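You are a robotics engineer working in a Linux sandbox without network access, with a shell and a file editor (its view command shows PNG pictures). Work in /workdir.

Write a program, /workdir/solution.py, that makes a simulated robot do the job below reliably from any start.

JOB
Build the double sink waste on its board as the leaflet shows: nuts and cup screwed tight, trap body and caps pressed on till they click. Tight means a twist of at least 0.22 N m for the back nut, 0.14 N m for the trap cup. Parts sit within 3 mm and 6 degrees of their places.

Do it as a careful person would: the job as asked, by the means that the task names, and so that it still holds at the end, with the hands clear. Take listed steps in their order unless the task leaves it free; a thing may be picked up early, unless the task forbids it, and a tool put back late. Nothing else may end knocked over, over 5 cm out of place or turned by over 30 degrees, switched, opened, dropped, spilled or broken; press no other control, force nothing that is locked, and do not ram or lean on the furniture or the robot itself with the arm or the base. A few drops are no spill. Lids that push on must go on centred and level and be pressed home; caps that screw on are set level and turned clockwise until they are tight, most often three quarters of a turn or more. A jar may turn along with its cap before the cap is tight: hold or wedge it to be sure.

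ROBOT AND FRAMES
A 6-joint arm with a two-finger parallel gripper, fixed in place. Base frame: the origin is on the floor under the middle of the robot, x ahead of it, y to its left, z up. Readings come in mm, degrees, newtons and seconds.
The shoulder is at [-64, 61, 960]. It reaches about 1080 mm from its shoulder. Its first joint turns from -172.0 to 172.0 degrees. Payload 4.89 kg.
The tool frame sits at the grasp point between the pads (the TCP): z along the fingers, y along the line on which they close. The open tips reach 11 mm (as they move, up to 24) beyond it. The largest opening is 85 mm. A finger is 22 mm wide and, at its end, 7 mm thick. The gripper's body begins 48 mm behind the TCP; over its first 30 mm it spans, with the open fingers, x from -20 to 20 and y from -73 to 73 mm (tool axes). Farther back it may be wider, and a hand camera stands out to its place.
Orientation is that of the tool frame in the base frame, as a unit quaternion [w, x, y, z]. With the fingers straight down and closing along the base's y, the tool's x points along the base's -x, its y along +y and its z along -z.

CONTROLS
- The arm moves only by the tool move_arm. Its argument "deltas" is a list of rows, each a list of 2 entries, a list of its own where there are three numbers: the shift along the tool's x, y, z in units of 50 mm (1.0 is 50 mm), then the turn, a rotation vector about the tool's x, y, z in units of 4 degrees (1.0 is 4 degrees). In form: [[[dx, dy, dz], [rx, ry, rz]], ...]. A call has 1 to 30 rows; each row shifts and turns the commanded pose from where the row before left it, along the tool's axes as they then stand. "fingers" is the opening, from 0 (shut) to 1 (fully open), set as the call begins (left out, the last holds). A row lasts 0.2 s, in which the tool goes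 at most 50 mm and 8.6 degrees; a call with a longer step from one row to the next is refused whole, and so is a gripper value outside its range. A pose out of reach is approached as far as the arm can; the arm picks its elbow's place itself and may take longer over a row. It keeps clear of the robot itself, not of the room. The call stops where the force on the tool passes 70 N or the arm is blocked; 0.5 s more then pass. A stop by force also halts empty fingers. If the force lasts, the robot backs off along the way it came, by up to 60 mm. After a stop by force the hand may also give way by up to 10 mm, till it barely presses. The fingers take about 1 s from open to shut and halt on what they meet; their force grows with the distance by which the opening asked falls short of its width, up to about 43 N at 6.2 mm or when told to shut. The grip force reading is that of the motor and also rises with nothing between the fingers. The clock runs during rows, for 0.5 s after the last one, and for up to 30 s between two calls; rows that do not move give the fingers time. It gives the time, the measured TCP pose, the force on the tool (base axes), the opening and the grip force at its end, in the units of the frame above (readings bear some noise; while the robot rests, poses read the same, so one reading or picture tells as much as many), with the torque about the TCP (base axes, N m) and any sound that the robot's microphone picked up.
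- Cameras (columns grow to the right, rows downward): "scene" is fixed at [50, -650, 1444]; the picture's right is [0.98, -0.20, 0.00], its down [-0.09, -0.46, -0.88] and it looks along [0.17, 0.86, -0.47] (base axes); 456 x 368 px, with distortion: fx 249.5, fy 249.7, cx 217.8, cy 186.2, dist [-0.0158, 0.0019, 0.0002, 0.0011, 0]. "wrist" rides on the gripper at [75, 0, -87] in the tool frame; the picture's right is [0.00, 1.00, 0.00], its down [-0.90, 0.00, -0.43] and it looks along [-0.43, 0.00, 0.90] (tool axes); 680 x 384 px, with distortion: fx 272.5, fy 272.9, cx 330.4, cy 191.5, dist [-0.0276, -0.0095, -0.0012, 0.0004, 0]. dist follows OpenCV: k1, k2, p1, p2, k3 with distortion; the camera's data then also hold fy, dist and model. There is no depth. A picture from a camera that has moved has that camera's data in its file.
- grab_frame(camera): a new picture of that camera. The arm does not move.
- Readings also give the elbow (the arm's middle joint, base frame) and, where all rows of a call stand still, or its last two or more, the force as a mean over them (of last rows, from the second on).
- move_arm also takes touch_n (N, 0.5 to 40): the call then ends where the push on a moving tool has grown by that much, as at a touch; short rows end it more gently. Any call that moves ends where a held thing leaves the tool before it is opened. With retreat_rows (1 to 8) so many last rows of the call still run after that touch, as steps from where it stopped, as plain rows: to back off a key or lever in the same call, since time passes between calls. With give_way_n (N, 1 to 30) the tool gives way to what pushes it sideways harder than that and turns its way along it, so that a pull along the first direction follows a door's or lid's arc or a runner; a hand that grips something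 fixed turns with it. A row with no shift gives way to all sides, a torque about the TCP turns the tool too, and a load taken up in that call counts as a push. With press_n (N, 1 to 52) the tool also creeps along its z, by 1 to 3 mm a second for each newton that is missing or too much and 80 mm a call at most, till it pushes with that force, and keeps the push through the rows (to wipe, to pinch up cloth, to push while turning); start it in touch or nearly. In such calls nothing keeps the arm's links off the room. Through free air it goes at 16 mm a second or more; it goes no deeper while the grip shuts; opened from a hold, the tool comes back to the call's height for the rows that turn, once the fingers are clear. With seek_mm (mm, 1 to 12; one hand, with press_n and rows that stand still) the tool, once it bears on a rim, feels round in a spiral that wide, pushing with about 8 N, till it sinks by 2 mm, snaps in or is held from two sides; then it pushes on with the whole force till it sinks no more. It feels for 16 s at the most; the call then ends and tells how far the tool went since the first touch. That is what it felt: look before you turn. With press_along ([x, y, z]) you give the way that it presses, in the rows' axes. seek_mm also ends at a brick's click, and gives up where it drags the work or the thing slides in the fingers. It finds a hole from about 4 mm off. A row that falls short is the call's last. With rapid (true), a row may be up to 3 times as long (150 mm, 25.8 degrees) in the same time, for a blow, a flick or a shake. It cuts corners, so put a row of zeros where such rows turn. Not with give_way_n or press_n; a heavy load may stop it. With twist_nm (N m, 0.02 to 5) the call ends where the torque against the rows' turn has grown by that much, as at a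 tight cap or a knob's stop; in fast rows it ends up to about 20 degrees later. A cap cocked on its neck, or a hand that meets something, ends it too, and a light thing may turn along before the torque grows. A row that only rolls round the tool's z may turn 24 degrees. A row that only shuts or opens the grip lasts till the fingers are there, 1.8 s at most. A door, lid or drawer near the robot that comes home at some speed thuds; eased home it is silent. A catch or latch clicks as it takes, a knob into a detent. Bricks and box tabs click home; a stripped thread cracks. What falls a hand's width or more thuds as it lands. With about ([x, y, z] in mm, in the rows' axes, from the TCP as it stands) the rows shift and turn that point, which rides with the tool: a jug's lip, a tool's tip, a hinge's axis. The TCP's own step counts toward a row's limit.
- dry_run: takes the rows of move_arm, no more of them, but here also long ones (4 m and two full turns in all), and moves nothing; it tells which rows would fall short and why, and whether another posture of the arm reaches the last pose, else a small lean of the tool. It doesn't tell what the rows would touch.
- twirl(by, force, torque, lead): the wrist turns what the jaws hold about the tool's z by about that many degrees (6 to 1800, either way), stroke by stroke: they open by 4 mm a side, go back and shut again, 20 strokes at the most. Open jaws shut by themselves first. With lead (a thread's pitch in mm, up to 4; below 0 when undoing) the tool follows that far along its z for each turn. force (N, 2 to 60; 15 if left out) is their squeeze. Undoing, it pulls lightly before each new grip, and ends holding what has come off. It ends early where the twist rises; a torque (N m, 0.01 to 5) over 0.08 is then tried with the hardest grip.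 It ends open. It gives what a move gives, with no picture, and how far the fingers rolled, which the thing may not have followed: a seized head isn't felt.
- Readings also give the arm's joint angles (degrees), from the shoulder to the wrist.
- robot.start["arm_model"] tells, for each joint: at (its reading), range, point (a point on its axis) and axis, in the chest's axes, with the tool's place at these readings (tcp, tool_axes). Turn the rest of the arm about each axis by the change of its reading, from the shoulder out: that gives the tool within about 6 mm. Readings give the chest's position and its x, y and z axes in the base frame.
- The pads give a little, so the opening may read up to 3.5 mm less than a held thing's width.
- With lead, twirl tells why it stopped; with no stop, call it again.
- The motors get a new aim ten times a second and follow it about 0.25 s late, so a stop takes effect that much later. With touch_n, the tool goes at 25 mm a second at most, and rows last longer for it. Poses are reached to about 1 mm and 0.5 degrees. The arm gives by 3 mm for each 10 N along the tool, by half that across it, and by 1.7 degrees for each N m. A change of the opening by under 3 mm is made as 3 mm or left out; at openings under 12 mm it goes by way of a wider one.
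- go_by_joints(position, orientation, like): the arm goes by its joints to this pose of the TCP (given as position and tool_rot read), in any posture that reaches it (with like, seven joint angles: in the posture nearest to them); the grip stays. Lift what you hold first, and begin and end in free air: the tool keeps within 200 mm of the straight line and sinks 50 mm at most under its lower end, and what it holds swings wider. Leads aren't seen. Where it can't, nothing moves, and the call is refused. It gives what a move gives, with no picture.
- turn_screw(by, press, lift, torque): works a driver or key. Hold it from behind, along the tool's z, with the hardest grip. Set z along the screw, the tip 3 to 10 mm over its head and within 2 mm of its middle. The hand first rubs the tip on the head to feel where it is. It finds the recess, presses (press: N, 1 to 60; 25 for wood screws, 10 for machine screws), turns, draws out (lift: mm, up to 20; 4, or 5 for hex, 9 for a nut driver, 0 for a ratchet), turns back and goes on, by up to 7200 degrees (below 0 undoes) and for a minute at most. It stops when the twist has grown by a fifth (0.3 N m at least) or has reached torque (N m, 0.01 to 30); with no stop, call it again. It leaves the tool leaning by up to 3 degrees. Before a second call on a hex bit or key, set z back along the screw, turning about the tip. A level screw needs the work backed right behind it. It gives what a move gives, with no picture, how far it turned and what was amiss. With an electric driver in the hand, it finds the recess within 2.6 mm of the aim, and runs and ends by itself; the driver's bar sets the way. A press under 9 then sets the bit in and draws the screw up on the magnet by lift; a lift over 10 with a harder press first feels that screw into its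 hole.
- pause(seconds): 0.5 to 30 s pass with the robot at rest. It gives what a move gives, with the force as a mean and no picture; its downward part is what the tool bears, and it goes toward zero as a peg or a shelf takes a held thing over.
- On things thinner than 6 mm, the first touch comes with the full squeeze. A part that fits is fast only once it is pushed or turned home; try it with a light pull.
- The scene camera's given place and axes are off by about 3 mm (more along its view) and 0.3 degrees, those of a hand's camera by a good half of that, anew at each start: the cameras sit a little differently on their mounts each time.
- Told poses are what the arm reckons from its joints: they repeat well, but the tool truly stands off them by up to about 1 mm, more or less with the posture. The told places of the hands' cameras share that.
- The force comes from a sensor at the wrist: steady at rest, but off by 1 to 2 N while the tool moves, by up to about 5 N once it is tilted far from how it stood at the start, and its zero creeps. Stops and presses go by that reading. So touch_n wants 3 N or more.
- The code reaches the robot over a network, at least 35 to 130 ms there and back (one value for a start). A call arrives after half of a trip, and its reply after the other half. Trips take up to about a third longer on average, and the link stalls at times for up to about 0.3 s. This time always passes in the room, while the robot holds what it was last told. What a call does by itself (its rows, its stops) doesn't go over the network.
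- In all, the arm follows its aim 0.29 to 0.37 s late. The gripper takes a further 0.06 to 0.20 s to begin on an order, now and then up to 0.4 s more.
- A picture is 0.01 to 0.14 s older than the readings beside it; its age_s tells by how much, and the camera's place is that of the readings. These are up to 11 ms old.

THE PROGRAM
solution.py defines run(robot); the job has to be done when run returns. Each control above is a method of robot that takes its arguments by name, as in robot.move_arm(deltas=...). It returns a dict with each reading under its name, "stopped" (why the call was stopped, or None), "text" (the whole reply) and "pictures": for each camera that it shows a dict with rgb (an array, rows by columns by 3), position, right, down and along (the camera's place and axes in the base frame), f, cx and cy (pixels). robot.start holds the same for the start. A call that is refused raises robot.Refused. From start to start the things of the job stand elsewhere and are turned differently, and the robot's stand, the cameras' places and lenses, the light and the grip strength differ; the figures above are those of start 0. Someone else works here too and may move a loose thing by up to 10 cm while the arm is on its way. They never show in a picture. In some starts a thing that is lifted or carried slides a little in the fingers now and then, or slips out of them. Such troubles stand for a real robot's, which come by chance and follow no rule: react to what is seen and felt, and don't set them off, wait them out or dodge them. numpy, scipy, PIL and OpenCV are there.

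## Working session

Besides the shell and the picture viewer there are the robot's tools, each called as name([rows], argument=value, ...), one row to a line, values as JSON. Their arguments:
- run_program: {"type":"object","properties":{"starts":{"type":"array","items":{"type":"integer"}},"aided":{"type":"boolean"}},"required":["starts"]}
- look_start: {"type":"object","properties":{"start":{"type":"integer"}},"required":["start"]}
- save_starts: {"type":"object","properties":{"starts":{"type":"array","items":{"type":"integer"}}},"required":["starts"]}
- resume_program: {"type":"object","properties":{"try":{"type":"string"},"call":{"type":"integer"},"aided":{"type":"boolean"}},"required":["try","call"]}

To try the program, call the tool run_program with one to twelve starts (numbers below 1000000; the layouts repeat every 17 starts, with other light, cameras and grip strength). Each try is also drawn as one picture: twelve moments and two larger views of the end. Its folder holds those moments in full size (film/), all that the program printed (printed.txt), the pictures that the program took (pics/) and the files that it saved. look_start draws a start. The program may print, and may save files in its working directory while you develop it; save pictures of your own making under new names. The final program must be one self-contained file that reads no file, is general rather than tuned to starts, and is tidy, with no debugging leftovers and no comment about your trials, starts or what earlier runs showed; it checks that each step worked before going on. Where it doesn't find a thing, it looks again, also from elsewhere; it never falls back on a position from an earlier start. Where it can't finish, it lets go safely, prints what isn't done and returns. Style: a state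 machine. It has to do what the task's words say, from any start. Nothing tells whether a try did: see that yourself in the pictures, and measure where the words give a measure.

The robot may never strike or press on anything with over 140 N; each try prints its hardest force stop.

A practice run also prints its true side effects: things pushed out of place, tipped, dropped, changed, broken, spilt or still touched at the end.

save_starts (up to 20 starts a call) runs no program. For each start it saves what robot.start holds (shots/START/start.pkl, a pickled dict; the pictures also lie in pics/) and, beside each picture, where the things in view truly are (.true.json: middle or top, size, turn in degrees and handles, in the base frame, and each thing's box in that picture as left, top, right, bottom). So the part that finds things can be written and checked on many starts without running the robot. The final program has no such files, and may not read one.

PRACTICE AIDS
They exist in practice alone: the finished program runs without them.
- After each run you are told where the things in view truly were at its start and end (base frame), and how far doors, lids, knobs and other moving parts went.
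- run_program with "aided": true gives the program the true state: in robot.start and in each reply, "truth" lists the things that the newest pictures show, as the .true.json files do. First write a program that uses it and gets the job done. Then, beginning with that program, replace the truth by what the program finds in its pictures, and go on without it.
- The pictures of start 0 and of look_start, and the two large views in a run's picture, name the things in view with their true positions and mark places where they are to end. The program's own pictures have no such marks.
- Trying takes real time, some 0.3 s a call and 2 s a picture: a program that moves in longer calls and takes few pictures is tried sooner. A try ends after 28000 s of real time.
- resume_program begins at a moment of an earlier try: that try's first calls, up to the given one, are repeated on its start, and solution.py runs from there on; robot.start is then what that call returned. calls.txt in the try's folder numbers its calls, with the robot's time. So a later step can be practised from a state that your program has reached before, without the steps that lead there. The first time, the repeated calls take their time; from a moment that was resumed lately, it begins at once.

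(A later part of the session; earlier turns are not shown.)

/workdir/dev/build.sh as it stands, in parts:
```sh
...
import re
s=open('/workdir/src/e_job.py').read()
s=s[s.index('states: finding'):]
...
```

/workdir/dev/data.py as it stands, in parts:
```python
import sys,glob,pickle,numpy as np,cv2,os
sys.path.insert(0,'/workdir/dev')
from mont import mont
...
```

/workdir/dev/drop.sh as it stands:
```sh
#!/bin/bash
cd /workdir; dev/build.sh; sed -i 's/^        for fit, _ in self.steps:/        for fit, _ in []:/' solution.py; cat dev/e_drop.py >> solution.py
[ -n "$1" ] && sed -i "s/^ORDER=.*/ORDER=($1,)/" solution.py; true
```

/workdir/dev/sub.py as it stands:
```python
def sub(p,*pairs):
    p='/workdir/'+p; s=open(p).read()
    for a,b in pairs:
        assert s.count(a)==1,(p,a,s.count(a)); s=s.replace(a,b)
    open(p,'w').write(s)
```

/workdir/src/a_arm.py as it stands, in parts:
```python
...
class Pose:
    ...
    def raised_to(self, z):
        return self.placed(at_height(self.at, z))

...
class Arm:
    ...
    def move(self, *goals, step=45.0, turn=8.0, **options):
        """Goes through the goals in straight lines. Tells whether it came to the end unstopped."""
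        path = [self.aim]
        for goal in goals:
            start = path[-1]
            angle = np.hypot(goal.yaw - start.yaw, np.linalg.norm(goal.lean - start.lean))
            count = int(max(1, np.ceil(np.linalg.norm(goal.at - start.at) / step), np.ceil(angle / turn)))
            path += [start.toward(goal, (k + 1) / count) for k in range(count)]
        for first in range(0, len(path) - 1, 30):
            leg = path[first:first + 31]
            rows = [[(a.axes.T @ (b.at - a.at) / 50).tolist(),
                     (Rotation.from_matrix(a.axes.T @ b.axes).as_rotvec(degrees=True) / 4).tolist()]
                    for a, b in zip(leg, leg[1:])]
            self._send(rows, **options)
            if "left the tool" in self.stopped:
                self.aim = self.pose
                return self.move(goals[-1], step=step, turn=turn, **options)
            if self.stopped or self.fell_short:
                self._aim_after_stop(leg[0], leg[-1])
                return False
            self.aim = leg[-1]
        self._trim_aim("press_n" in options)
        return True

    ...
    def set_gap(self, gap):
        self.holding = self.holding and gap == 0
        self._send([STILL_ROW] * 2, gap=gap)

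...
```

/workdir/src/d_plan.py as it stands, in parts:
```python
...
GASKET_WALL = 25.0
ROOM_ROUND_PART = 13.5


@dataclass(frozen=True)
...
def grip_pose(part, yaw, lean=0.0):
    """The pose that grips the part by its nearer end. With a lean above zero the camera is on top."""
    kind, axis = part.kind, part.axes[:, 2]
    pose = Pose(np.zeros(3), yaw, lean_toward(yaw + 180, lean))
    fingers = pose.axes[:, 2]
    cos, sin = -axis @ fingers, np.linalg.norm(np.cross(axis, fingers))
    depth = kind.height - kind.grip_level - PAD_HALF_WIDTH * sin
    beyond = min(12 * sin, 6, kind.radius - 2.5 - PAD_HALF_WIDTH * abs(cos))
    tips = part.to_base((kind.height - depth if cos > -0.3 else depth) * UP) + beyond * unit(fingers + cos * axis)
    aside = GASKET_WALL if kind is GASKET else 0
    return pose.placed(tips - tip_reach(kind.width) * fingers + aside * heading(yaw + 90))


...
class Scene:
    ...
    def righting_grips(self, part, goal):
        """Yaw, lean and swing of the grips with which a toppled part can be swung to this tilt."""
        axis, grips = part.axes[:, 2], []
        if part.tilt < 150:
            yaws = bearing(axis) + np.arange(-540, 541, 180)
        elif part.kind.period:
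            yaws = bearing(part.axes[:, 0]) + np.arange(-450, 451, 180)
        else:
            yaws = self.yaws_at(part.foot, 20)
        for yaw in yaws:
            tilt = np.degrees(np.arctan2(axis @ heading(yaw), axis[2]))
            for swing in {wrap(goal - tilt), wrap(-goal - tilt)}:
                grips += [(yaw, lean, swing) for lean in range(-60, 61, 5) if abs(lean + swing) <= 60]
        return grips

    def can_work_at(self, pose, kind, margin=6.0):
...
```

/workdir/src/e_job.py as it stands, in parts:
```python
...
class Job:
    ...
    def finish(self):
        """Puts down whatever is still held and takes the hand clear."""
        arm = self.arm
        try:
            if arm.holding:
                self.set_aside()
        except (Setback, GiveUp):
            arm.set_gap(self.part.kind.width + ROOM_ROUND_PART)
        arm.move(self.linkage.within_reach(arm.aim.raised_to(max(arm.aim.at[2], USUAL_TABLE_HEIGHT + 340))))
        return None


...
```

```bash
cd /workdir; for r in 51 56 57 59; do echo "#### $r"; sed -n '/DROPPED/,$p' runs/037_start$r/trace.txt | grep "DROPPED\|ANY\|plan\|!!\|== set_aside" | cut -c1-200 | head -26; done; tail -12 runs/037_start56/trace.txt | cut -c1-220
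```

```text
#### 51
DROPPED trap cup
   ANY trap cup centre [800.9 176.4 748.2] bottom 719.1 tilt 90 dir 116 yaw 206 TRUE ([801.0, 178.0, 749.0], 90, [713.0, 786.0])
   plan [116.  45. -90.]
== set_aside trap cup 
   ANY trap cup centre [779.7 143.  743.6] bottom 719.1 tilt 0 dir 0 yaw 0 TRUE ([780.0, 143.0, 744.0], 0, [720.0, 769.0])
DROPPED trap body
   ANY trap body centre [520.1 570.  757.3] bottom 719.1 tilt 170 dir 18 yaw 202 TRUE ([508.0, 565.0, 755.0], 170, [714.0, 797.0])
   plan [112. -45.  89.]
== set_aside trap body 
   ANY trap body centre [687.6  20.7 748.5] bottom 719.1 tilt 90 dir -82 yaw 8 TRUE ([674.0, 18.0, 745.0], 90, [706.0, 784.0])
   plan [ 98. -45.  90.]
== set_aside trap body 
   ANY trap body centre [689.2 -35.8 753.1] bottom 719.1 tilt 0 dir 0 yaw 173 TRUE ([675.0, -34.0, 754.0], 0, [720.0, 788.0])
DROPPED blanking cap
   ANY blanking cap centre [565.2 467.6 728.1] bottom 719.1 tilt 0 dir 0 yaw -0 TRUE ([566.0, 468.0, 729.0], 0, [720.0, 738.0])
DROPPED twin pipe
   ANY twin pipe centre [787.  450.1 744.6] bottom 719.1 tilt 90 dir 7 yaw 97 TRUE ([787.0, 450.0, 745.0], 90, [720.0, 770.0])
   plan [187.  20.   0.]
!! Setback the grip on the twin pipe is 0.0 mm wide
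   ANY twin pipe centre [787.  450.1 744.5] bottom 719.1 tilt 90 dir 7 yaw 97 TRUE ([787.0, 450.0, 745.0], 90, [720.0, 770.0])
   plan [187.  20.   0.]
!! Setback the grip on the twin pipe is 0.0 mm wide
   ANY twin pipe centre [787.  450.1 744.4] bottom 719.1 tilt 90 dir 7 yaw 97 TRUE ([787.0, 450.0, 745.0], 90, [720.0, 770.0])
   plan [187.  20.   0.]
!! Setback the grip on the twin pipe is 0.0 mm wide
   ANY twin pipe centre [787.  450.2 744.7] bottom 719.1 tilt 90 dir 7 yaw 97 TRUE ([787.0, 450.0, 745.0], 90, [720.0, 770.0])
#### 56
DROPPED trap cup
   ANY trap cup centre [ 570.9 -129.9  744.4] bottom 719.8 tilt 180 dir -61 yaw -1 TRUE ([571.0, -130.0, 744.0], 180, [720.0, 769.0])
   plan [ -9. -45.  90.]
== set_aside trap cup 
   ANY trap cup centre [534.4 -97.1 748.9] bottom 719.8 tilt 90 dir 111 yaw 201 TRUE ([534.0, -96.0, 749.0], 90, [709.0, 789.0])
   plan [111.  45. -90.]
== set_aside trap cup 
   ANY trap cup centre [519.8 -65.4 744.3] bottom 719.8 tilt 0 dir 0 yaw -0 TRUE ([520.0, -66.0, 744.0], 0, [720.0, 769.0])
DROPPED trap body
   ANY trap body centre [763.5 601.  754.3] bottom 719.8 tilt 180 dir -170 yaw 317 TRUE ([774.0, 591.0, 754.0], 180, [720.0, 788.0])
   plan [ 47. -45.  90.]
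== set_aside trap body 
== set_aside trap body 
#### 57
DROPPED trap cup
   ANY trap cup centre [739.9  -7.3 749.5] bottom 720.2 tilt 90 dir -176 yaw 274 TRUE ([739.0, -7.0, 749.0], 90, [713.0, 785.0])
   plan [  4. -45.  90.]
== set_aside trap cup 
   ANY trap cup centre [684.1 -15.8 744.7] bottom 720.2 tilt 0 dir 0 yaw 0 TRUE ([685.0, -15.0, 744.0], 0, [720.0, 769.0])
DROPPED trap body
   ANY trap body centre [646.4 506.5 749.8] bottom 720.2 tilt 90 dir 46 yaw 136 TRUE ([657.0, 498.0, 745.0], 90, [706.0, 785.0])
   plan [46.  0. -0.]
== set_aside trap body 
   ANY trap body centre [625.3 664.8 749.4] bottom 720.2 tilt 90 dir 144 yaw 234 TRUE ([633.0, 677.0, 745.0], 90, [706.0, 784.0])
   plan [144.  35. -90.]
== set_aside trap body 
   ANY trap body centre [593.9 689.5 754.2] bottom 720.2 tilt 0 dir 0 yaw 68 TRUE ([600.0, 703.0, 754.0], 0, [720.0, 788.0])
DROPPED blanking cap
   ANY blanking cap centre [444.6 284.8 734.5] bottom 720.2 tilt 84 dir -156 yaw 294 TRUE ([445.0, 285.0, 733.0], 87, [719.0, 747.0])
   plan [ 24. -40.  84.]
== set_aside blanking cap 
   ANY blanking cap centre [473.6 209.4 729.2] bottom 720.2 tilt 0 dir 0 yaw -0 TRUE ([474.0, 210.0, 729.0], 0, [720.0, 738.0])
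DROPPED twin pipe
   ANY twin pipe centre [515.2 633.  766.2] bottom 720.2 tilt 0 dir 0 yaw 129 TRUE ([515.0, 633.0, 766.0], 0, [720.0, 812.0])
DROPPED dip tube
   ANY dip tube centre [805.8  56.4 743.2] bottom 720.2 tilt 0 dir 0 yaw -0 TRUE ([806.0, 57.0, 743.0], 0, [720.0, 766.0])
DROPPED blanking cap
   ANY blanking cap centre [744.6 311.5 729.8] bottom 720.2 tilt 174 dir -175 yaw -0 TRUE ([745.0, 312.0, 729.0], 180, [720.0, 738.0])
   plan [174.  40. -84.]
== set_aside blanking cap 
#### 59
DROPPED trap body
   ANY trap body centre [714.9 525.5 748.3] bottom 719.4 tilt 90 dir -83 yaw 7 TRUE ([730.0, 527.0, 750.0], 90, [719.0, 780.0])
   plan [ 97. -30.  90.]
== set_aside trap body 
   ANY trap body centre [679.  599.6 753.4] bottom 719.4 tilt 0 dir 0 yaw 48 TRUE ([689.0, 611.0, 754.0], 0, [720.0, 788.0])
DROPPED blanking cap
   ANY blanking cap centre [555.  210.8 729.1] bottom 719.4 tilt 174 dir -15 yaw -0 TRUE ([556.0, 211.0, 729.0], 180, [720.0, 738.0])
   plan [-11. -50.  96.]
== set_aside blanking cap 
== set_aside blanking cap 
 182  407.2 n7  [757.4, 594.5, 830.5] y46.8 l44.9 F [-0.7  0.1 -1.1] Mz -0.09 g 63.2 {'touch_n': 10}  
 183  408.3 n1  [757.3, 594.4, 819.9] y46.8 l44.9 F [-0.6 -0.6 -1.6] Mz -0.03 g 63.2   
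 184  409.8 n4  [758.0, 594.1, 802.5] y46.8 l44.9 F [-0.4 -0.5 -1.2] Mz -0.03 g 63.2 {'touch_n': np.float64(10.5)}  
   lower slack [0.19, -0.04, 0.54] err [0.46, -0.26, 0.31] False
 185  411.6 n2  [757.9, 594.0, 802.7] y46.8 l44.9 F [-0.4 -0.5 -1.1] Mz -0.04 g 50.8 {'gap': 0}  
 186  412.7 n2  [757.7, 594.2, 827.2] y46.9 l44.8 F [-0.8 -0.3 -2.4] Mz -0.09 g 50.8   
== set_aside trap body 
 187  439.8 n1  [757.9, 594.4, 849.8] y46.9 l44.8 F [-0.4  0.  -2.3] Mz -0.07 g 50.8   
 188  439.8 n14 [757.9, 594.4, 849.8] y46.9 l44.8 F [-0.4  0.  -2.3] Mz -0.07 g 50.8   
== finish trap body 
== set_aside trap body 
 189  439.8 n14 [757.9, 594.4, 849.8] y46.9 l44.8 F [-0.4  0.  -2.3] Mz -0.07 g 50.8   
```

```bash
cd /workdir; cat > /tmp/ed6.py <<'E'
import sys; sys.path.insert(0,'/workdir/dev')
from sub import sub
sub('src/a_arm.py',
("angle = np.hypot(goal.yaw - start.yaw, np.linalg.norm(goal.lean - start.lean))","angle = abs(goal.yaw - start.yaw) + np.linalg.norm(goal.lean - start.lean)"))
sub('src/d_plan.py',
("(kind.height - depth if cos > -0.3 else depth)","(kind.height - depth if part.tilt < UPSIDE_DOWN else depth)"),
("ROOM_ROUND_PART = 13.5\n","ROOM_ROUND_PART = 13.5\nUPSIDE_DOWN = 140.0\n"),
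("        if part.tilt < 150:","        if part.tilt < UPSIDE_DOWN:"),
("""                grips += [(yaw, lean, swing) for lean in range(-60, 61, 5) if abs(lean + swing) <= 60]
""","""                grips += [(yaw, lean, swing) for lean in range(-60, 61, 5)
                          if abs(lean + swing) <= 60 and (part.tilt >= UPSIDE_DOWN or abs(tilt - lean) <= 100)]
"""),
('"""The pose that grips the part by its nearer end.','"""The pose that grips the part by its upper end.'),
)
sub('src/e_job.py',
("""        except (Setback, GiveUp):
            arm.set_gap(self.part.kind.width + ROOM_ROUND_PART)
""","""        except (Setback, GiveUp, self.robot.Refused):
            if arm.holding:
                arm.holding = False
                arm.move(arm.aim.raised_to(self.scene.table), step=5, touch_n=6)
            arm.set_gap(self.part.kind.width + ROOM_ROUND_PART)
"""))
E
python /tmp/ed6.py; dev/drop.sh "PIPE,NUT,GASKET,SEAL,BODY,CAP,TUBE,CUP"; grep -n "cup" runs/037_start59/trace.txt | head -12 | cut -c1-200
```

```text
80:== pick trap cup trap cup centre [570.8 -10.3 743.9] bottom 719.4 tilt 0 dir 0 yaw 0
84:   fit trap cup [570.8 -10.3 719.4] yaw 0.0 share 0.00
85:!! Setback the trap cup is not where it was
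86:== recover trap cup 
89:== choose trap cup 
98:   cand trap cup centre [570.4 -72.1 743.9] bottom 719.4 tilt 0 dir 0 yaw 0 0.99
113:   ANY trap cup centre [570.5 -72.  743.9] bottom 719.4 tilt 0 dir 0 yaw -0 TRUE ([571.0, -72.0, 744.0], 0, [720.0, 769.0])
```

run_program(starts=[51,56,59,60], aided=true)

```text
start 51: the program ran to its end; ended at 1324 s after 631 calls; force stops 0; side effects: waste gasket1 on the floor; picture: runs/038_start51/film.png
truly, at the start (base frame, mm): twin pipe middle [774.0, 421.0, 766.0], turned 81.0 degrees; gasket middle [577.0, 579.0, 724.0], turned -27.0 degrees; seal ring middle [516.0, 422.0, 724.0], turned 39.0 degrees; gasket middle [548.0, 332.0, 724.0], turned -91.0 degrees; seal ring middle [528.0, 249.0, 724.0], turned -83.0 degrees; dip tube middle [745.0, 224.0, 743.0], turned -25.0 degrees; back nut middle [597.0, 719.0, 727.0], turned 105.0 degrees; blanking cap middle [572.0, 500.0, 729.0], turned 117.0 degrees; back nut middle [592.0, 93.0, 727.0], turned 155.0 degrees; blanking cap middle [672.0, 143.0, 729.0], turned -117.0 degrees; trap body middle [751.0, 634.0, 754.0], turned -166.0 degrees; trap cup middle [830.0, 121.0, 744.0], turned -150.0 degrees
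truly, at the end (base frame, mm): twin pipe middle [774.0, 411.0, 766.0], turned 74.0 degrees; gasket middle [324.0, 545.0, 4.0], turned 170.0 degrees; seal ring middle [516.0, 422.0, 724.0], turned 39.0 degrees; gasket middle [548.0, 332.0, 724.0], turned -91.0 degrees; seal ring middle [565.0, 251.0, 724.0], turned -81.0 degrees; dip tube middle [780.0, 54.0, 743.0], turned -124.0 degrees; back nut middle [600.0, 731.0, 727.0], turned 113.0 degrees; blanking cap middle [572.0, 500.0, 729.0], turned 117.0 degrees; back nut middle [586.0, 114.0, 727.0], turned 165.0 degrees; blanking cap middle [630.0, -21.0, 729.0], turned -104.0 degrees; trap body middle [546.0, 593.0, 754.0], turned -25.0 degrees; trap cup middle [885.0, -7.0, 744.0], turned 6.0 degrees
drop twin pipe 159.3
drop back nut 262.0
drop gasket 323.1
drop seal ring 417.1
drop trap body 475.0
drop blanking cap 714.1
drop dip tube 849.9
drop trap cup 984.5
lost ['gasket'] calls 631 time 1324.4 cpu 227

start 56: the program ran to its end; ended at 918 s after 382 calls; force stops 0; side effects: none; picture: runs/038_start56/film.png
truly, at the start (base frame, mm): twin pipe middle [724.0, 231.0, 766.0], turned -95.0 degrees; gasket middle [478.0, 422.0, 724.0], turned 94.0 degrees; seal ring middle [512.0, 531.0, 724.0], turned -135.0 degrees; gasket middle [645.0, -105.0, 724.0], turned -113.0 degrees; seal ring middle [471.0, 88.0, 724.0], turned 163.0 degrees; dip tube middle [490.0, 233.0, 743.0], turned 124.0 degrees; back nut middle [602.0, 537.0, 727.0], turned 73.0 degrees; blanking cap middle [446.0, 313.0, 729.0], turned -31.0 degrees; back nut middle [826.0, -60.0, 727.0], turned -135.0 degrees; blanking cap middle [691.0, 25.0, 729.0], turned -9.0 degrees; trap body middle [771.0, 553.0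, 754.0], turned -97.0 degrees; trap cup middle [616.0, 7.0, 744.0], turned -133.0 degrees; leaflet middle [884.0, 250.0, 853.0], turned -90.0 degrees
truly, at the end (base frame, mm): twin pipe middle [609.0, 643.0, 766.0], turned 3.0 degrees; gasket middle [478.0, 422.0, 724.0], turned 94.0 degrees; seal ring middle [526.0, 532.0, 724.0], turned -132.0 degrees; gasket middle [693.0, -29.0, 724.0], turned -108.0 degrees; seal ring middle [471.0, 88.0, 724.0], turned 163.0 degrees; dip tube middle [490.0, 232.0, 743.0], turned 124.0 degrees; back nut middle [596.0, 494.0, 727.0], turned 71.0 degrees; blanking cap middle [538.0, 238.0, 729.0], turned -15.0 degrees; back nut middle [826.0, -60.0, 727.0], turned -135.0 degrees; blanking cap middle [691.0, 25.0, 729.0], turned -9.0 degrees; trap body middle [700.0, 551.0, 754.0], turned -84.0 degrees; trap cup middle [616.0, 7.0, 744.0], turned -133.0 degrees; leaflet middle [884.0, 250.0, 853.0], turned -90.0 degrees
drop twin pipe 122.6
drop back nut 441.3
drop gasket 507.4
drop seal ring 568.6
drop trap body 627.5
drop blanking cap 870.2
pick: there is no way to grip the blanking cap
lost [] calls 382 time 917.9 cpu 237

start 59: the program ran to its end; ended at 280 s after 102 calls; force stops 0; side effects: none; picture: runs/038_start59/film.png
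truly, at the start (base frame, mm): twin pipe middle [828.0, 265.0, 766.0], turned -83.0 degrees; gasket middle [578.0, 360.0, 724.0], turned -150.0 degrees; seal ring middle [623.0, 512.0, 724.0], turned 21.0 degrees; gasket middle [776.0, -63.0, 724.0], turned 60.0 degrees; seal ring middle [593.0, 201.0, 724.0], turned 158.0 degrees; dip tube middle [750.0, 64.0, 743.0], turned -121.0 degrees; back nut middle [749.0, 522.0, 727.0], turned 105.0 degrees; blanking cap middle [527.0, 156.0, 729.0], turned 71.0 degrees; back nut middle [829.0, 37.0, 727.0], turned -18.0 degrees; blanking cap middle [581.0, 100.0, 729.0], turned -35.0 degrees; trap body middle [724.0, 653.0, 754.0], turned 127.0 degrees; trap cup middle [572.0, -10.0, 744.0], turned -113.0 degrees
truly, at the end (base frame, mm): twin pipe middle [837.0, 301.0, 745.0], turned -101.0 degrees; gasket middle [578.0, 360.0, 724.0], turned -150.0 degrees; seal ring middle [623.0, 512.0, 724.0], turned 21.0 degrees; gasket middle [776.0, -63.0, 724.0], turned 60.0 degrees; seal ring middle [593.0, 201.0, 724.0], turned 158.0 degrees; dip tube middle [750.0, 64.0, 743.0], turned -121.0 degrees; back nut middle [749.0, 522.0, 727.0], turned 105.0 degrees; blanking cap middle [527.0, 156.0, 729.0], turned 71.0 degrees; back nut middle [829.0, 37.0, 727.0], turned -18.0 degrees; blanking cap middle [581.0, 100.0, 729.0], turned -35.0 degrees; trap body middle [685.0, 628.0, 754.0], turned -24.0 degrees; trap cup middle [572.0, -10.0, 744.0], turned -113.0 degrees; leaflet middle [987.0, 300.0, 853.0], turned -90.0 degrees
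drop twin pipe 151.4
set_aside: there is no free place on the table
lost [] calls 102 time 280.1 cpu 189

start 60: the program ran to its end; ended at 917 s after 470 calls; force stops 0; side effects: waste cap2 on the floor; picture: runs/038_start60/film.png
truly, at the start (base frame, mm): twin pipe middle [587.0, -568.0, 766.0], turned -138.0 degrees; gasket middle [719.0, -189.0, 724.0], turned -47.0 degrees; seal ring middle [443.0, -388.0, 724.0], turned -149.0 degrees; gasket middle [294.0, -503.0, 724.0], turned 144.0 degrees; seal ring middle [238.0, -766.0, 724.0], turned 20.0 degrees; dip tube middle [237.0, -593.0, 743.0], turned -168.0 degrees; back nut middle [771.0, -402.0, 727.0], turned 36.0 degrees; blanking cap middle [388.0, -474.0, 729.0], turned -30.0 degrees; back nut middle [140.0, -718.0, 727.0], turned -28.0 degrees; blanking cap middle [568.0, -245.0, 729.0], turned 48.0 degrees; trap body middle [621.0, -346.0, 754.0], turned -158.0 degrees; trap cup middle [402.0, -740.0, 744.0], turned 135.0 degrees
truly, at the end (base frame, mm): twin pipe middle [559.0, -588.0, 766.0], turned -137.0 degrees; gasket middle [719.0, -189.0, 724.0], turned -47.0 degrees; seal ring middle [443.0, -394.0, 724.0], turned -148.0 degrees; gasket middle [331.0, -485.0, 724.0], turned 157.0 degrees; seal ring middle [238.0, -766.0, 724.0], turned 20.0 degrees; dip tube middle [353.0, -555.0, 734.0], turned -43.0 degrees; back nut middle [771.0, -402.0, 727.0], turned 36.0 degrees; blanking cap middle [388.0, -474.0, 729.0], turned -30.0 degrees; back nut middle [134.0, -730.0, 727.0], turned -28.0 degrees; trap body middle [650.0, -312.0, 754.0], turned -115.0 degrees; trap cup middle [402.0, -740.0, 744.0], turned 135.0 degrees; leaflet middle [645.0,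 -737.0, 853.0], turned -134.0 degrees
drop twin pipe 150.1
drop back nut 249.5
drop gasket 311.3
drop seal ring 370.7
drop trap body 429.6
drop blanking cap 501.9
drop dip tube 875.3
pick: there is no way to grip the dip tube
lost ['blanking cap'] calls 470 time 917.3 cpu 179
```

```bash
cd /workdir; ls; wc -l src/*.py dev/src_v1/*.py; cat dev/build.sh; ls runs | tail -20
```

```text
dev
pics
runs
shots
solution.py
src
start0
   246 src/a_arm.py
   201 src/b_view.py
   400 src/c_parts.py
   299 src/d_plan.py
   450 src/e_job.py
   245 dev/src_v1/a_arm.py
   196 dev/src_v1/b_view.py
   297 dev/src_v1/c_parts.py
   215 dev/src_v1/d_plan.py
   401 dev/src_v1/e_job.py
  2950 total
#!/bin/bash
cd /workdir; cat src/*.py > solution.py
if [ "$1" != final ]; then
python - <<'P' >> solution.py
import re
s=open('/workdir/src/e_job.py').read()
s=s[s.index('states: finding'):]
print('\nSTATES=',[n for n in re.findall(r'    def (\w+)\(self\)',s) if n not in ('let_go','rub_down')])
P
cat dev/hook.py >> solution.py; fi
python -c "import ast;ast.parse(open('solution.py').read())"
034_start63
035_start52
035_start58
035_start63
035_start64
035_start66
035_start67
035_start68
035_start69
036_start51
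036_start54
036_start55
037_start51
037_start56
037_start57
037_start59
038_start51
038_start56
038_start59
038_start60
```

```bash
cd /workdir; cat src/a_arm.py src/b_view.py
```

```text
"""Builds the double sink waste on its board, in the order of the leaflet.

Lengths are in mm, angles in degrees, forces in N and torques in N m.
"""
import copy
from dataclasses import dataclass, field

import cv2
import numpy as np
from scipy import ndimage
from scipy.spatial.transform import Rotation

UP = np.array([0.0, 0.0, 1.0])
FULL_GAP = 85.0
STILL_ROW = [[0, 0, 0], [0, 0, 0]]


class Setback(Exception):
    """A step went wrong in a way that another attempt may mend."""


class Slipped(Setback):
    """The held part has left the fingers."""


class GiveUp(Exception):
    """The job cannot go on."""


# ---------------------------------------------------------------- geometry

def rotation(vector):
    return Rotation.from_rotvec(np.asarray(vector, float), degrees=True).as_matrix()


def heading(angle):
    """Level unit vector at this angle from the base's x."""
    angle = np.radians(angle)
    return np.stack([np.cos(angle), np.sin(angle), 0 * angle], -1)


def bearing(vector):
    return np.degrees(np.arctan2(vector[1], vector[0]))


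def wrap(angle):
    return (angle + 180) % 360 - 180


def unit(vector):
    return vector / np.maximum(np.linalg.norm(vector, axis=-1, keepdims=True), 1e-9)


def at_height(point, z):
    return np.array([point[0], point[1], z], float)


def apart(a, b):
    """Distance on the plan."""
    return float(np.hypot(a[0] - b[0], a[1] - b[1]))


def tip_reach(gap):
    """How far the fingertips stand beyond the TCP at this opening."""
    return np.sqrt(57.15 ** 2 - (gap / 2 - 5) ** 2) - 32.3


def lean_toward(direction, angle):
    """The lean that swings the fingers from straight down toward a direction."""
    return angle * heading(direction - 90)


@dataclass
class Pose:
    """A tool pose: straight down, turned by yaw (not wrapped), then leant by a rotation vector."""
    at: np.ndarray
    yaw: float
    lean: np.ndarray = field(default_factory=lambda: np.zeros(3))

    @property
    def axes(self):
        return rotation(self.lean) @ rotation(self.yaw * UP) @ np.diag([-1.0, 1.0, -1.0])

    def moved(self, shift=0.0, turn=0.0):
        return Pose(self.at + shift, self.yaw + turn, self.lean)

    def placed(self, at):
        return Pose(np.array(at, float), self.yaw, self.lean)

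    def raised_to(self, z):
        return self.placed(at_height(self.at, z))

    def toward(self, other, share):
        return Pose(self.at + share * (other.at - self.at), self.yaw + share * (other.yaw - self.yaw),
                    self.lean + share * (other.lean - self.lean))


# ---------------------------------------------------------------- the arm

class Linkage:
    """The arm's dimensions: what it can reach, and where its links then are."""
    ROLL_LIMIT = 170.0

    def __init__(self, start):
        model = start["arm_model"]
        point, axis = np.array(model["point"]), np.array(model["axis"])
        self.hub = np.array(start["chest position"]) + point[0]
        self.upper_arm = np.linalg.norm(np.cross(point[3] - point[1], axis[1]))
        self.forearm = np.linalg.norm(np.cross(point[4] - point[3], axis[1]))
        self.side_step = (point[5] - point[0]) @ axis[1]
        self.wrist = abs((point[6] - point[5]) @ axis[5])
        self.hand = (np.array(model["tcp"]) - point[5]) @ axis[6]

    def azimuth(self, point):
        return bearing(point - self.hub)

    def swing(self, point):
        """Angle of the first joint that puts the wrist over this point."""
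        return self.azimuth(point) - np.degrees(np.arcsin(min(1.0, self.side_step / apart(point, self.hub))))

    def _wrist(self, pose):
        axes = pose.axes
        centre = pose.at - self.hand * axes[:, 2]
        side = heading(self.swing(centre) + 90)
        ahead = unit(np.cross(axes[:, 2], side))
        roll = np.degrees(np.arctan2(ahead @ axes[:, 1], -ahead @ axes[:, 0]))
        nominal = self.swing(centre) - pose.yaw
        knuckle = centre - self.wrist * ahead
        return centre, knuckle, knuckle - self.side_step * side, nominal + wrap(roll - nominal)

    def spare_reach(self, pose):
        return self.upper_arm + self.forearm - np.linalg.norm(self._wrist(pose)[2] - self.hub)

    def can_reach(self, pose, margin=6.0):
        return self.spare_reach(pose) >= margin and abs(self._wrist(pose)[3]) <= self.ROLL_LIMIT

    def within_reach(self, pose, margin=6.0):
        """The pose, drawn in toward the robot as far as is needed."""
        while self.spare_reach(pose) < margin and apart(pose.at, self.hub) > 350:
            pose = pose.moved(-2 * heading(self.azimuth(pose.at)))
        return pose

    def balls(self, pose, gap):
        """Balls (x, y, z, radius) that cover the hand, its camera, the wrist and the forearm."""
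        half, tip = gap / 2, tip_reach(gap)
        hand = [(0, 0, -63, 20), (0, 0, -115, 42), (0, 0, -170, 45), (75, 0, -100, 20)]
        for side in (-1, 1):
            hand += [(x, side * (half + 4), tip - back, 4.5) for x in (-7, 0, 7) for back in (4, 14)]
            hand += [(0, side * (half + 8), tip - 24, 10), (0, side * (half + 17), tip - 48, 14),
                     (0, side * 27, -63, 20), (0, side * 53, -63, 20), (75, side * 40, -100, 20)]
        hand = np.array(hand, float)
        hand[:, :3] = pose.at + hand[:, :3] @ pose.axes.T
        centre, knuckle, end, _ = self._wrist(pose)
        links = [(*centre, 58), (*knuckle, 58)]
        links += [(*(knuckle + share * (end - knuckle)), 66) for share in (0.5, 1.0)]
        links += [(*(end + share * (self.hub - end)), 58) for share in (0.07, 0.14, 0.21)]
        return np.vstack([hand, links])


class Arm:
    """Absolute moves made of the robot's relative rows, which act on the commanded pose."""

    def __init__(self, robot):
        self.robot = robot
        self.linkage = Linkage(robot.start)
        self.holding = self.clicked = False
        self._read(robot.start)
        self.aim = self.pose

    def _read(self, reply):
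        w, x, y, z = reply["tool_rot"]
        self.axes = Rotation.from_quat([x, y, z, w]).as_matrix()
        swing = np.cross(self.axes[:, 2], UP)
        lean = unit(swing) * np.degrees(np.arctan2(np.linalg.norm(swing), -self.axes[2, 2]))
        nominal = reply["joint angles"][0] - reply["joint angles"][-1]
        yaw = nominal + wrap(bearing(-rotation(-lean) @ self.axes[:, 0]) - nominal)
        self.pose = Pose(np.array(reply["position"], float), yaw, lean)
        self.force = np.array(reply.get("mean force", reply["force"]), float)
        self.twist = reply["moment"][2]
        self.gap = reply["finger_gap"]
        self.stopped = reply["stopped"] or ""
        self.fell_short = any(key.startswith("out of reach") for key in reply)
        self._listen(reply)

    def _listen(self, reply):
        self.clicked = self.clicked or any(word in str(reply.get("heard", "")) for word in ("snap", "click"))

    def _send(self, rows, gap=None, **options):
        if gap is not None:
            options["fingers"] = float(np.clip(gap / FULL_GAP, 0, 1))
        self._read(self.robot.move_arm(deltas=rows, **options))
        if self.holding and ("left the tool" in self.stopped or self.gap < 2):
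            self.holding = False
            self.aim = self.pose
            raise Slipped("the part slipped out of the fingers")

    def move(self, *goals, step=45.0, turn=8.0, **options):
        """Goes through the goals in straight lines. Tells whether it came to the end unstopped."""
        path = [self.aim]
        for goal in goals:
            start = path[-1]
            angle = abs(goal.yaw - start.yaw) + np.linalg.norm(goal.lean - start.lean)
            count = int(max(1, np.ceil(np.linalg.norm(goal.at - start.at) / step), np.ceil(angle / turn)))
            path += [start.toward(goal, (k + 1) / count) for k in range(count)]
        for first in range(0, len(path) - 1, 30):
            leg = path[first:first + 31]
            rows = [[(a.axes.T @ (b.at - a.at) / 50).tolist(),
                     (Rotation.from_matrix(a.axes.T @ b.axes).as_rotvec(degrees=True) / 4).tolist()]
                    for a, b in zip(leg, leg[1:])]
            self._send(rows, **options)
            if "left the tool" in self.stopped:
                self.aim = self.pose
                return self.move(goals[-1], step=step, turn=turn, **options)
            if self.stopped or self.fell_short:
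                self._aim_after_stop(leg[0], leg[-1])
                return False
            self.aim = leg[-1]
        self._trim_aim("press_n" in options)
        return True

    def _aim_after_stop(self, start, end):
        line = end.at - start.at
        if "row's line" in self.stopped and line @ line > 0.01:
            self.aim = start.toward(end, np.clip((self.pose.at - start.at) @ line / (line @ line), 0, 1))
        else:
            self.aim = self.pose

    def _trim_aim(self, pressed):
        """Keeps the reckoned aim from drifting away from the robot's own."""
        if pressed:
            self.aim = self.aim.raised_to(self.pose.at[2] - 0.5 * self.force[2])
        elif np.linalg.norm(self.force) < 2 + np.linalg.norm(self.pose.lean) / 15:
            far = np.linalg.norm(self.pose.at - self.aim.at) > 1.6
            self.aim = self.aim.toward(self.pose, 0.2)
            if far:
                self.aim = self.aim.placed(self.pose.at)

    def set_gap(self, gap):
        self.holding = self.holding and gap == 0
        self._send([STILL_ROW] * 2, gap=gap)

    def picture(self):
        reply = self.robot.grab_frame(camera="wrist")
        self._listen(reply)
        return reply["pictures"]["wrist"]


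# ---------------------------------------------------------------- pictures

class View:
    """One picture with its camera. mount holds the wrist camera's error: a shift and a turn in tool axes."""

    def __init__(self, picture, pose=None, gap=FULL_GAP, mount=np.zeros(6)):
        self.rgb = picture["rgb"].astype(np.float32)
        self.focal = np.array([picture["f"], picture["fy"]])
        self.middle = np.array([picture["cx"], picture["cy"]])
        self.distortion = picture["dist"]
        self.told_eye = np.array(picture["position"], float)
        self.told_axes = np.array([picture["right"], picture["down"], picture["along"]], float).T
        self.tool_axes = np.eye(3) if pose is None else pose.axes
        self.pose = pose
        self.images = {}
        self.remount(mount)
        self.clear = np.ones(self.rgb.shape[:2], np.float32)
        if pose is not None:
            self._mask_fingers(gap)

    def remount(self, mount):
        self.eye = self.told_eye + self.tool_axes @ mount[:3]
        self.axes = rotation(self.tool_axes @ mount[3:]) @ self.told_axes

    def _mask_fingers(self, gap):
        half, tip = gap / 2, tip_reach(gap)
        outlines = ([(11, half - 0.5, tip), (11, half + 8, tip), (11, half - 0.5, tip - 40), (11, half + 8, tip - 40)],
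                    [(10, half, tip - 6), (10, half + 12, tip - 6), (13, half, tip - 50), (13, half + 18, tip - 50)],
                    [(13, half, tip - 40), (13, half + 32, tip - 40), (14, half - 3, -75), (14, 75, -70)])
        for outline in outlines:
            for side in (-1, 1):
                corners = np.array([(way * x, side * y, z) for x, y, z in outline for way in (-1, 1)])
                self._mask(self.project(self.pose.at + corners @ self.tool_axes.T, 0.1))
        self.clear[-20:] = 0
        self.clear = cv2.erode(self.clear, np.ones((3, 3)))

    def _mask(self, pixels):
        cv2.fillConvexPoly(self.clear, cv2.convexHull(pixels.round().astype(np.int32)), 0)

    def without(self, parts):
        """A copy in which all that these parts cover counts as unseen."""
        view = copy.copy(self)
        view.clear = self.clear.copy()
        for part in parts:
            for rod in part.kind.rods:
                view._mask(self.project(part.to_base(rod.outline(part.from_base(self.eye), 6)[:, 0])))
        return view

    def project(self, points, field_of_view=0.5):
        """Pixels of these points; those far off the camera's axis land outside the picture."""
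        local = (points - self.eye) @ self.axes
        depth = np.maximum(local[..., 2], field_of_view * np.linalg.norm(local, axis=-1))
        x, y = local[..., 0] / depth, local[..., 1] / depth
        k1, k2, p1, p2, k3 = self.distortion
        r2 = np.minimum(x * x + y * y, 2.5)
        gain = 1 + r2 * (k1 + r2 * (k2 + r2 * k3))
        bent = np.stack([x * gain + 2 * p1 * x * y + p2 * (r2 + 2 * x * x),
                         y * gain + p1 * (r2 + 2 * y * y) + 2 * p2 * x * y], -1)
        return bent * self.focal + self.middle

    def sees(self, pixels):
        return sample(self.clear, pixels) > 0.99


def sample(image, pixels):
    """The image's values at an array of pixels; zero outside."""
    maps = pixels.astype(np.float32).reshape(-1, pixels.shape[-2], 2)
    return cv2.remap(image, maps, None, cv2.INTER_LINEAR).reshape(pixels.shape[:-1] + image.shape[2:])


def plan_grid(middle, half_width, cell, z):
    """A level square of points round middle."""
    steps = np.arange(-half_width, half_width + cell / 2, cell)
    x, y = np.meshgrid(middle[0] + steps, middle[1] + steps, indexing="ij")
    return np.stack([x, y, np.full_like(x, z)], -1)


def ring_kernel(inner, outer, cell):
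    radius = np.linalg.norm(plan_grid((0, 0), cell * np.ceil(outer / cell), cell, 0), axis=-1)
    kernel = ((radius >= inner) & (radius <= outer)).astype(np.float32)
    return kernel / kernel.sum()


def peaks(score, spacing, count):
    """Indices of the highest local maxima, best first."""
    found = np.argwhere((score == ndimage.maximum_filter(score, spacing)) & (score > 0))
    return [tuple(index) for index in found[np.argsort(-score[tuple(found.T)])[:count]]]


def find_edges(image, view, pixels, normals, search):
    """Along each outward normal: how far off the image falls most steeply, and by how much."""
    offsets = np.arange(-search - 2.5, search + 2.6, 0.5)
    probes = pixels[:, None] + offsets[:, None] * normals[:, None]
    fall = -ndimage.gaussian_filter1d(sample(image, probes), 1.6, axis=1, order=1, mode="nearest")
    seen = ndimage.minimum_filter1d(view.sees(probes), 9, axis=1)
    summit = (fall >= np.roll(fall, 1, 1)) & (fall > np.roll(fall, -1, 1)) & seen & (abs(offsets) <= search)
    merit = np.where(summit, fall * (1 - 0.5 * (offsets / search) ** 2), 0)
    best, rows = np.clip(merit.argmax(1), 1, len(offsets) - 2), np.arange(len(pixels))
    before, here, after = fall[rows, best - 1], fall[rows, best], fall[rows, best + 1]
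    between = np.clip(0.5 * (before - after) / np.minimum(before - 2 * here + after, -1e-9), -1, 1)
    return offsets[best] + 0.5 * between, np.where(merit[rows, best] > 0, 6 * here, 0), seen[:, len(offsets) // 2]


def fit_edges(contours, guess, spread, searches):
    """Moves the parameters till the model's contours lie on the pictures' edges.

    contours(parameters) lists (view, image, least contrast, trace); trace(parameters) gives the pixels of
    contour points and their outward normals. spread is how far each parameter may stray from the guess.
    Returns the parameters, and how many contour points lie on an edge and how many are in view.
    """
    basis = np.diag(spread)[np.greater(spread, 0)]
    values, strayed = np.array(guess, float), np.zeros(len(basis))
    for search in searches:
        slopes, misses, hit, in_view = [], [], 0, 0
        for view, image, contrast, trace in contours(values):
            pixels, normals = trace(values)
            miss, strength, seen = find_edges(image, view, pixels, normals, search)
            good = seen & (strength > contrast)
            slope = [((trace(values + 0.01 * nudge)[0] - pixels) * normals).sum(1) / 0.01 for nudge in basis]
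            slopes.append(np.array(slope).T[good])
            misses.append(miss[good])
            hit, in_view = hit + (good & (abs(miss) < 1.3)).sum(), in_view + seen.sum()
        if not slopes:
            break
        slope, miss, change = np.vstack(slopes), np.concatenate(misses), np.zeros(len(basis))
        for scale in (search, search / 2, search / 4, search / 4):
            weight = 1 / (1 + ((miss - slope @ change) / max(scale, 0.6)) ** 2) ** 2
            change = np.linalg.solve((slope.T * weight) @ slope + np.eye(len(basis)), (slope.T * weight) @ miss - strayed)
        values, strayed = values + change @ basis, strayed + change
    return values, hit, in_view


def trace_points(view, points, along, outward):
    """Pixels and outward normals of contour points, given their tangents and outward directions."""
    pixels = view.project(points)
    tangent = unit(view.project(points + 0.1 * along) - pixels)
    normals = tangent[:, ::-1] * (1, -1)
    return pixels, normals * np.sign(((view.project(points + 0.1 * outward) - pixels) * normals).sum(1))[:, None]


# ---------------------------------------------------------------- the board

USUAL_TABLE_HEIGHT = 720.0
WASTE_SPACING, WASTE_HEIGHT, SHOULDER_HEIGHT = 220.0, 75.0, 47.0
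BORE_RADIUS = 16.0


def table_direction(pictures, hub):
    """Azimuth of the blue work table in the first pictures, or None."""
    grid = plan_grid(hub, 1000, 10, USUAL_TABLE_HEIGHT)
    blue = np.zeros(grid.shape[:2], bool)
    for picture in pictures.values():
        view = View(picture)
        colour = sample(view.rgb, view.project(grid)) + 5
        blue |= (colour[..., 2] > 1.2 * colour[..., 0]) & (colour[..., 2] > 40)
    radius = np.linalg.norm((grid - hub)[..., :2], axis=-1)
    blue = ndimage.binary_opening(blue & (radius > 400) & (radius < 1000), np.ones((5, 5)))
    return bearing(unit((grid - hub)[blue][:, :2]).sum(0)) if blue.sum() > 200 else None


def spot_wastes(view):
    """Tops of the two wastes: black bores of the right size and spacing with wood between. None if not seen."""
    cell = 2.0
    grid = plan_grid(view.pose.at, 520, cell, USUAL_TABLE_HEIGHT + WASTE_HEIGHT)
    pixels = view.project(grid)
    shade = np.log(sample(view.rgb.mean(2), pixels) + 15)
    seen = cv2.erode(view.sees(pixels).astype(np.uint8), np.ones((19, 19)))
    score = cv2.filter2D(shade, -1, ring_kernel(17, 25, cell)) - cv2.filter2D(shade, -1, ring_kernel(0, 13, cell))
    spots = peaks(score * seen, 21, 8)
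    best, best_score = None, 0.6
    for k, first in enumerate(spots):
        for second in spots[:k]:
            scale = WASTE_SPACING / apart(grid[first], grid[second])
            tops = view.eye + scale * (np.array([grid[first], grid[second]]) - view.eye)
            between = tops[0] + np.linspace(0.35, 0.65, 15)[:, None] * (tops[1] - tops[0]) - 57 * UP
            red, _, blue = sample(view.rgb, view.project(between)).T
            merit = min(score[first], score[second]) - abs(np.log(scale))
            if 0.8 < scale < 1.25 and (red > 1.5 * blue).mean() > 0.3 and merit > best_score:
                best, best_score = tops, merit
    return best


def calibrate(views, tops):
    """Fits the wastes' tops and the camera's mounting error to the bores' rims in all these views."""
    angles = np.arange(0, 360, 9.0)

    def contours(_):
        def rim(view, k):
            def trace(values):
                view.remount(values[6:12])
                centre = at_height(values[2 * k:2 * k + 2], values[4])
                return trace_points(view, centre + values[5] * heading(angles), heading(angles + 90), heading(angles))
            return trace
        return [(view, -view.rgb.mean(2), 20, rim(view, k)) for view in views for k in (0, 1)]

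    guess = [*tops[0][:2], *tops[1][:2], tops[0][2], BORE_RADIUS] + [0.0] * 6
    spread = [20, 20, 20, 20, 20, 0.5, 2, 2, 0, 0.2, 0.2, 0.2]
    values, hit, seen = fit_edges(contours, guess, spread, (14, 10, 6, 3, 2, 2))
    return np.array([at_height(values[:2], values[4]), at_height(values[2:4], values[4])]), values[6:], hit / max(seen, 1)
```

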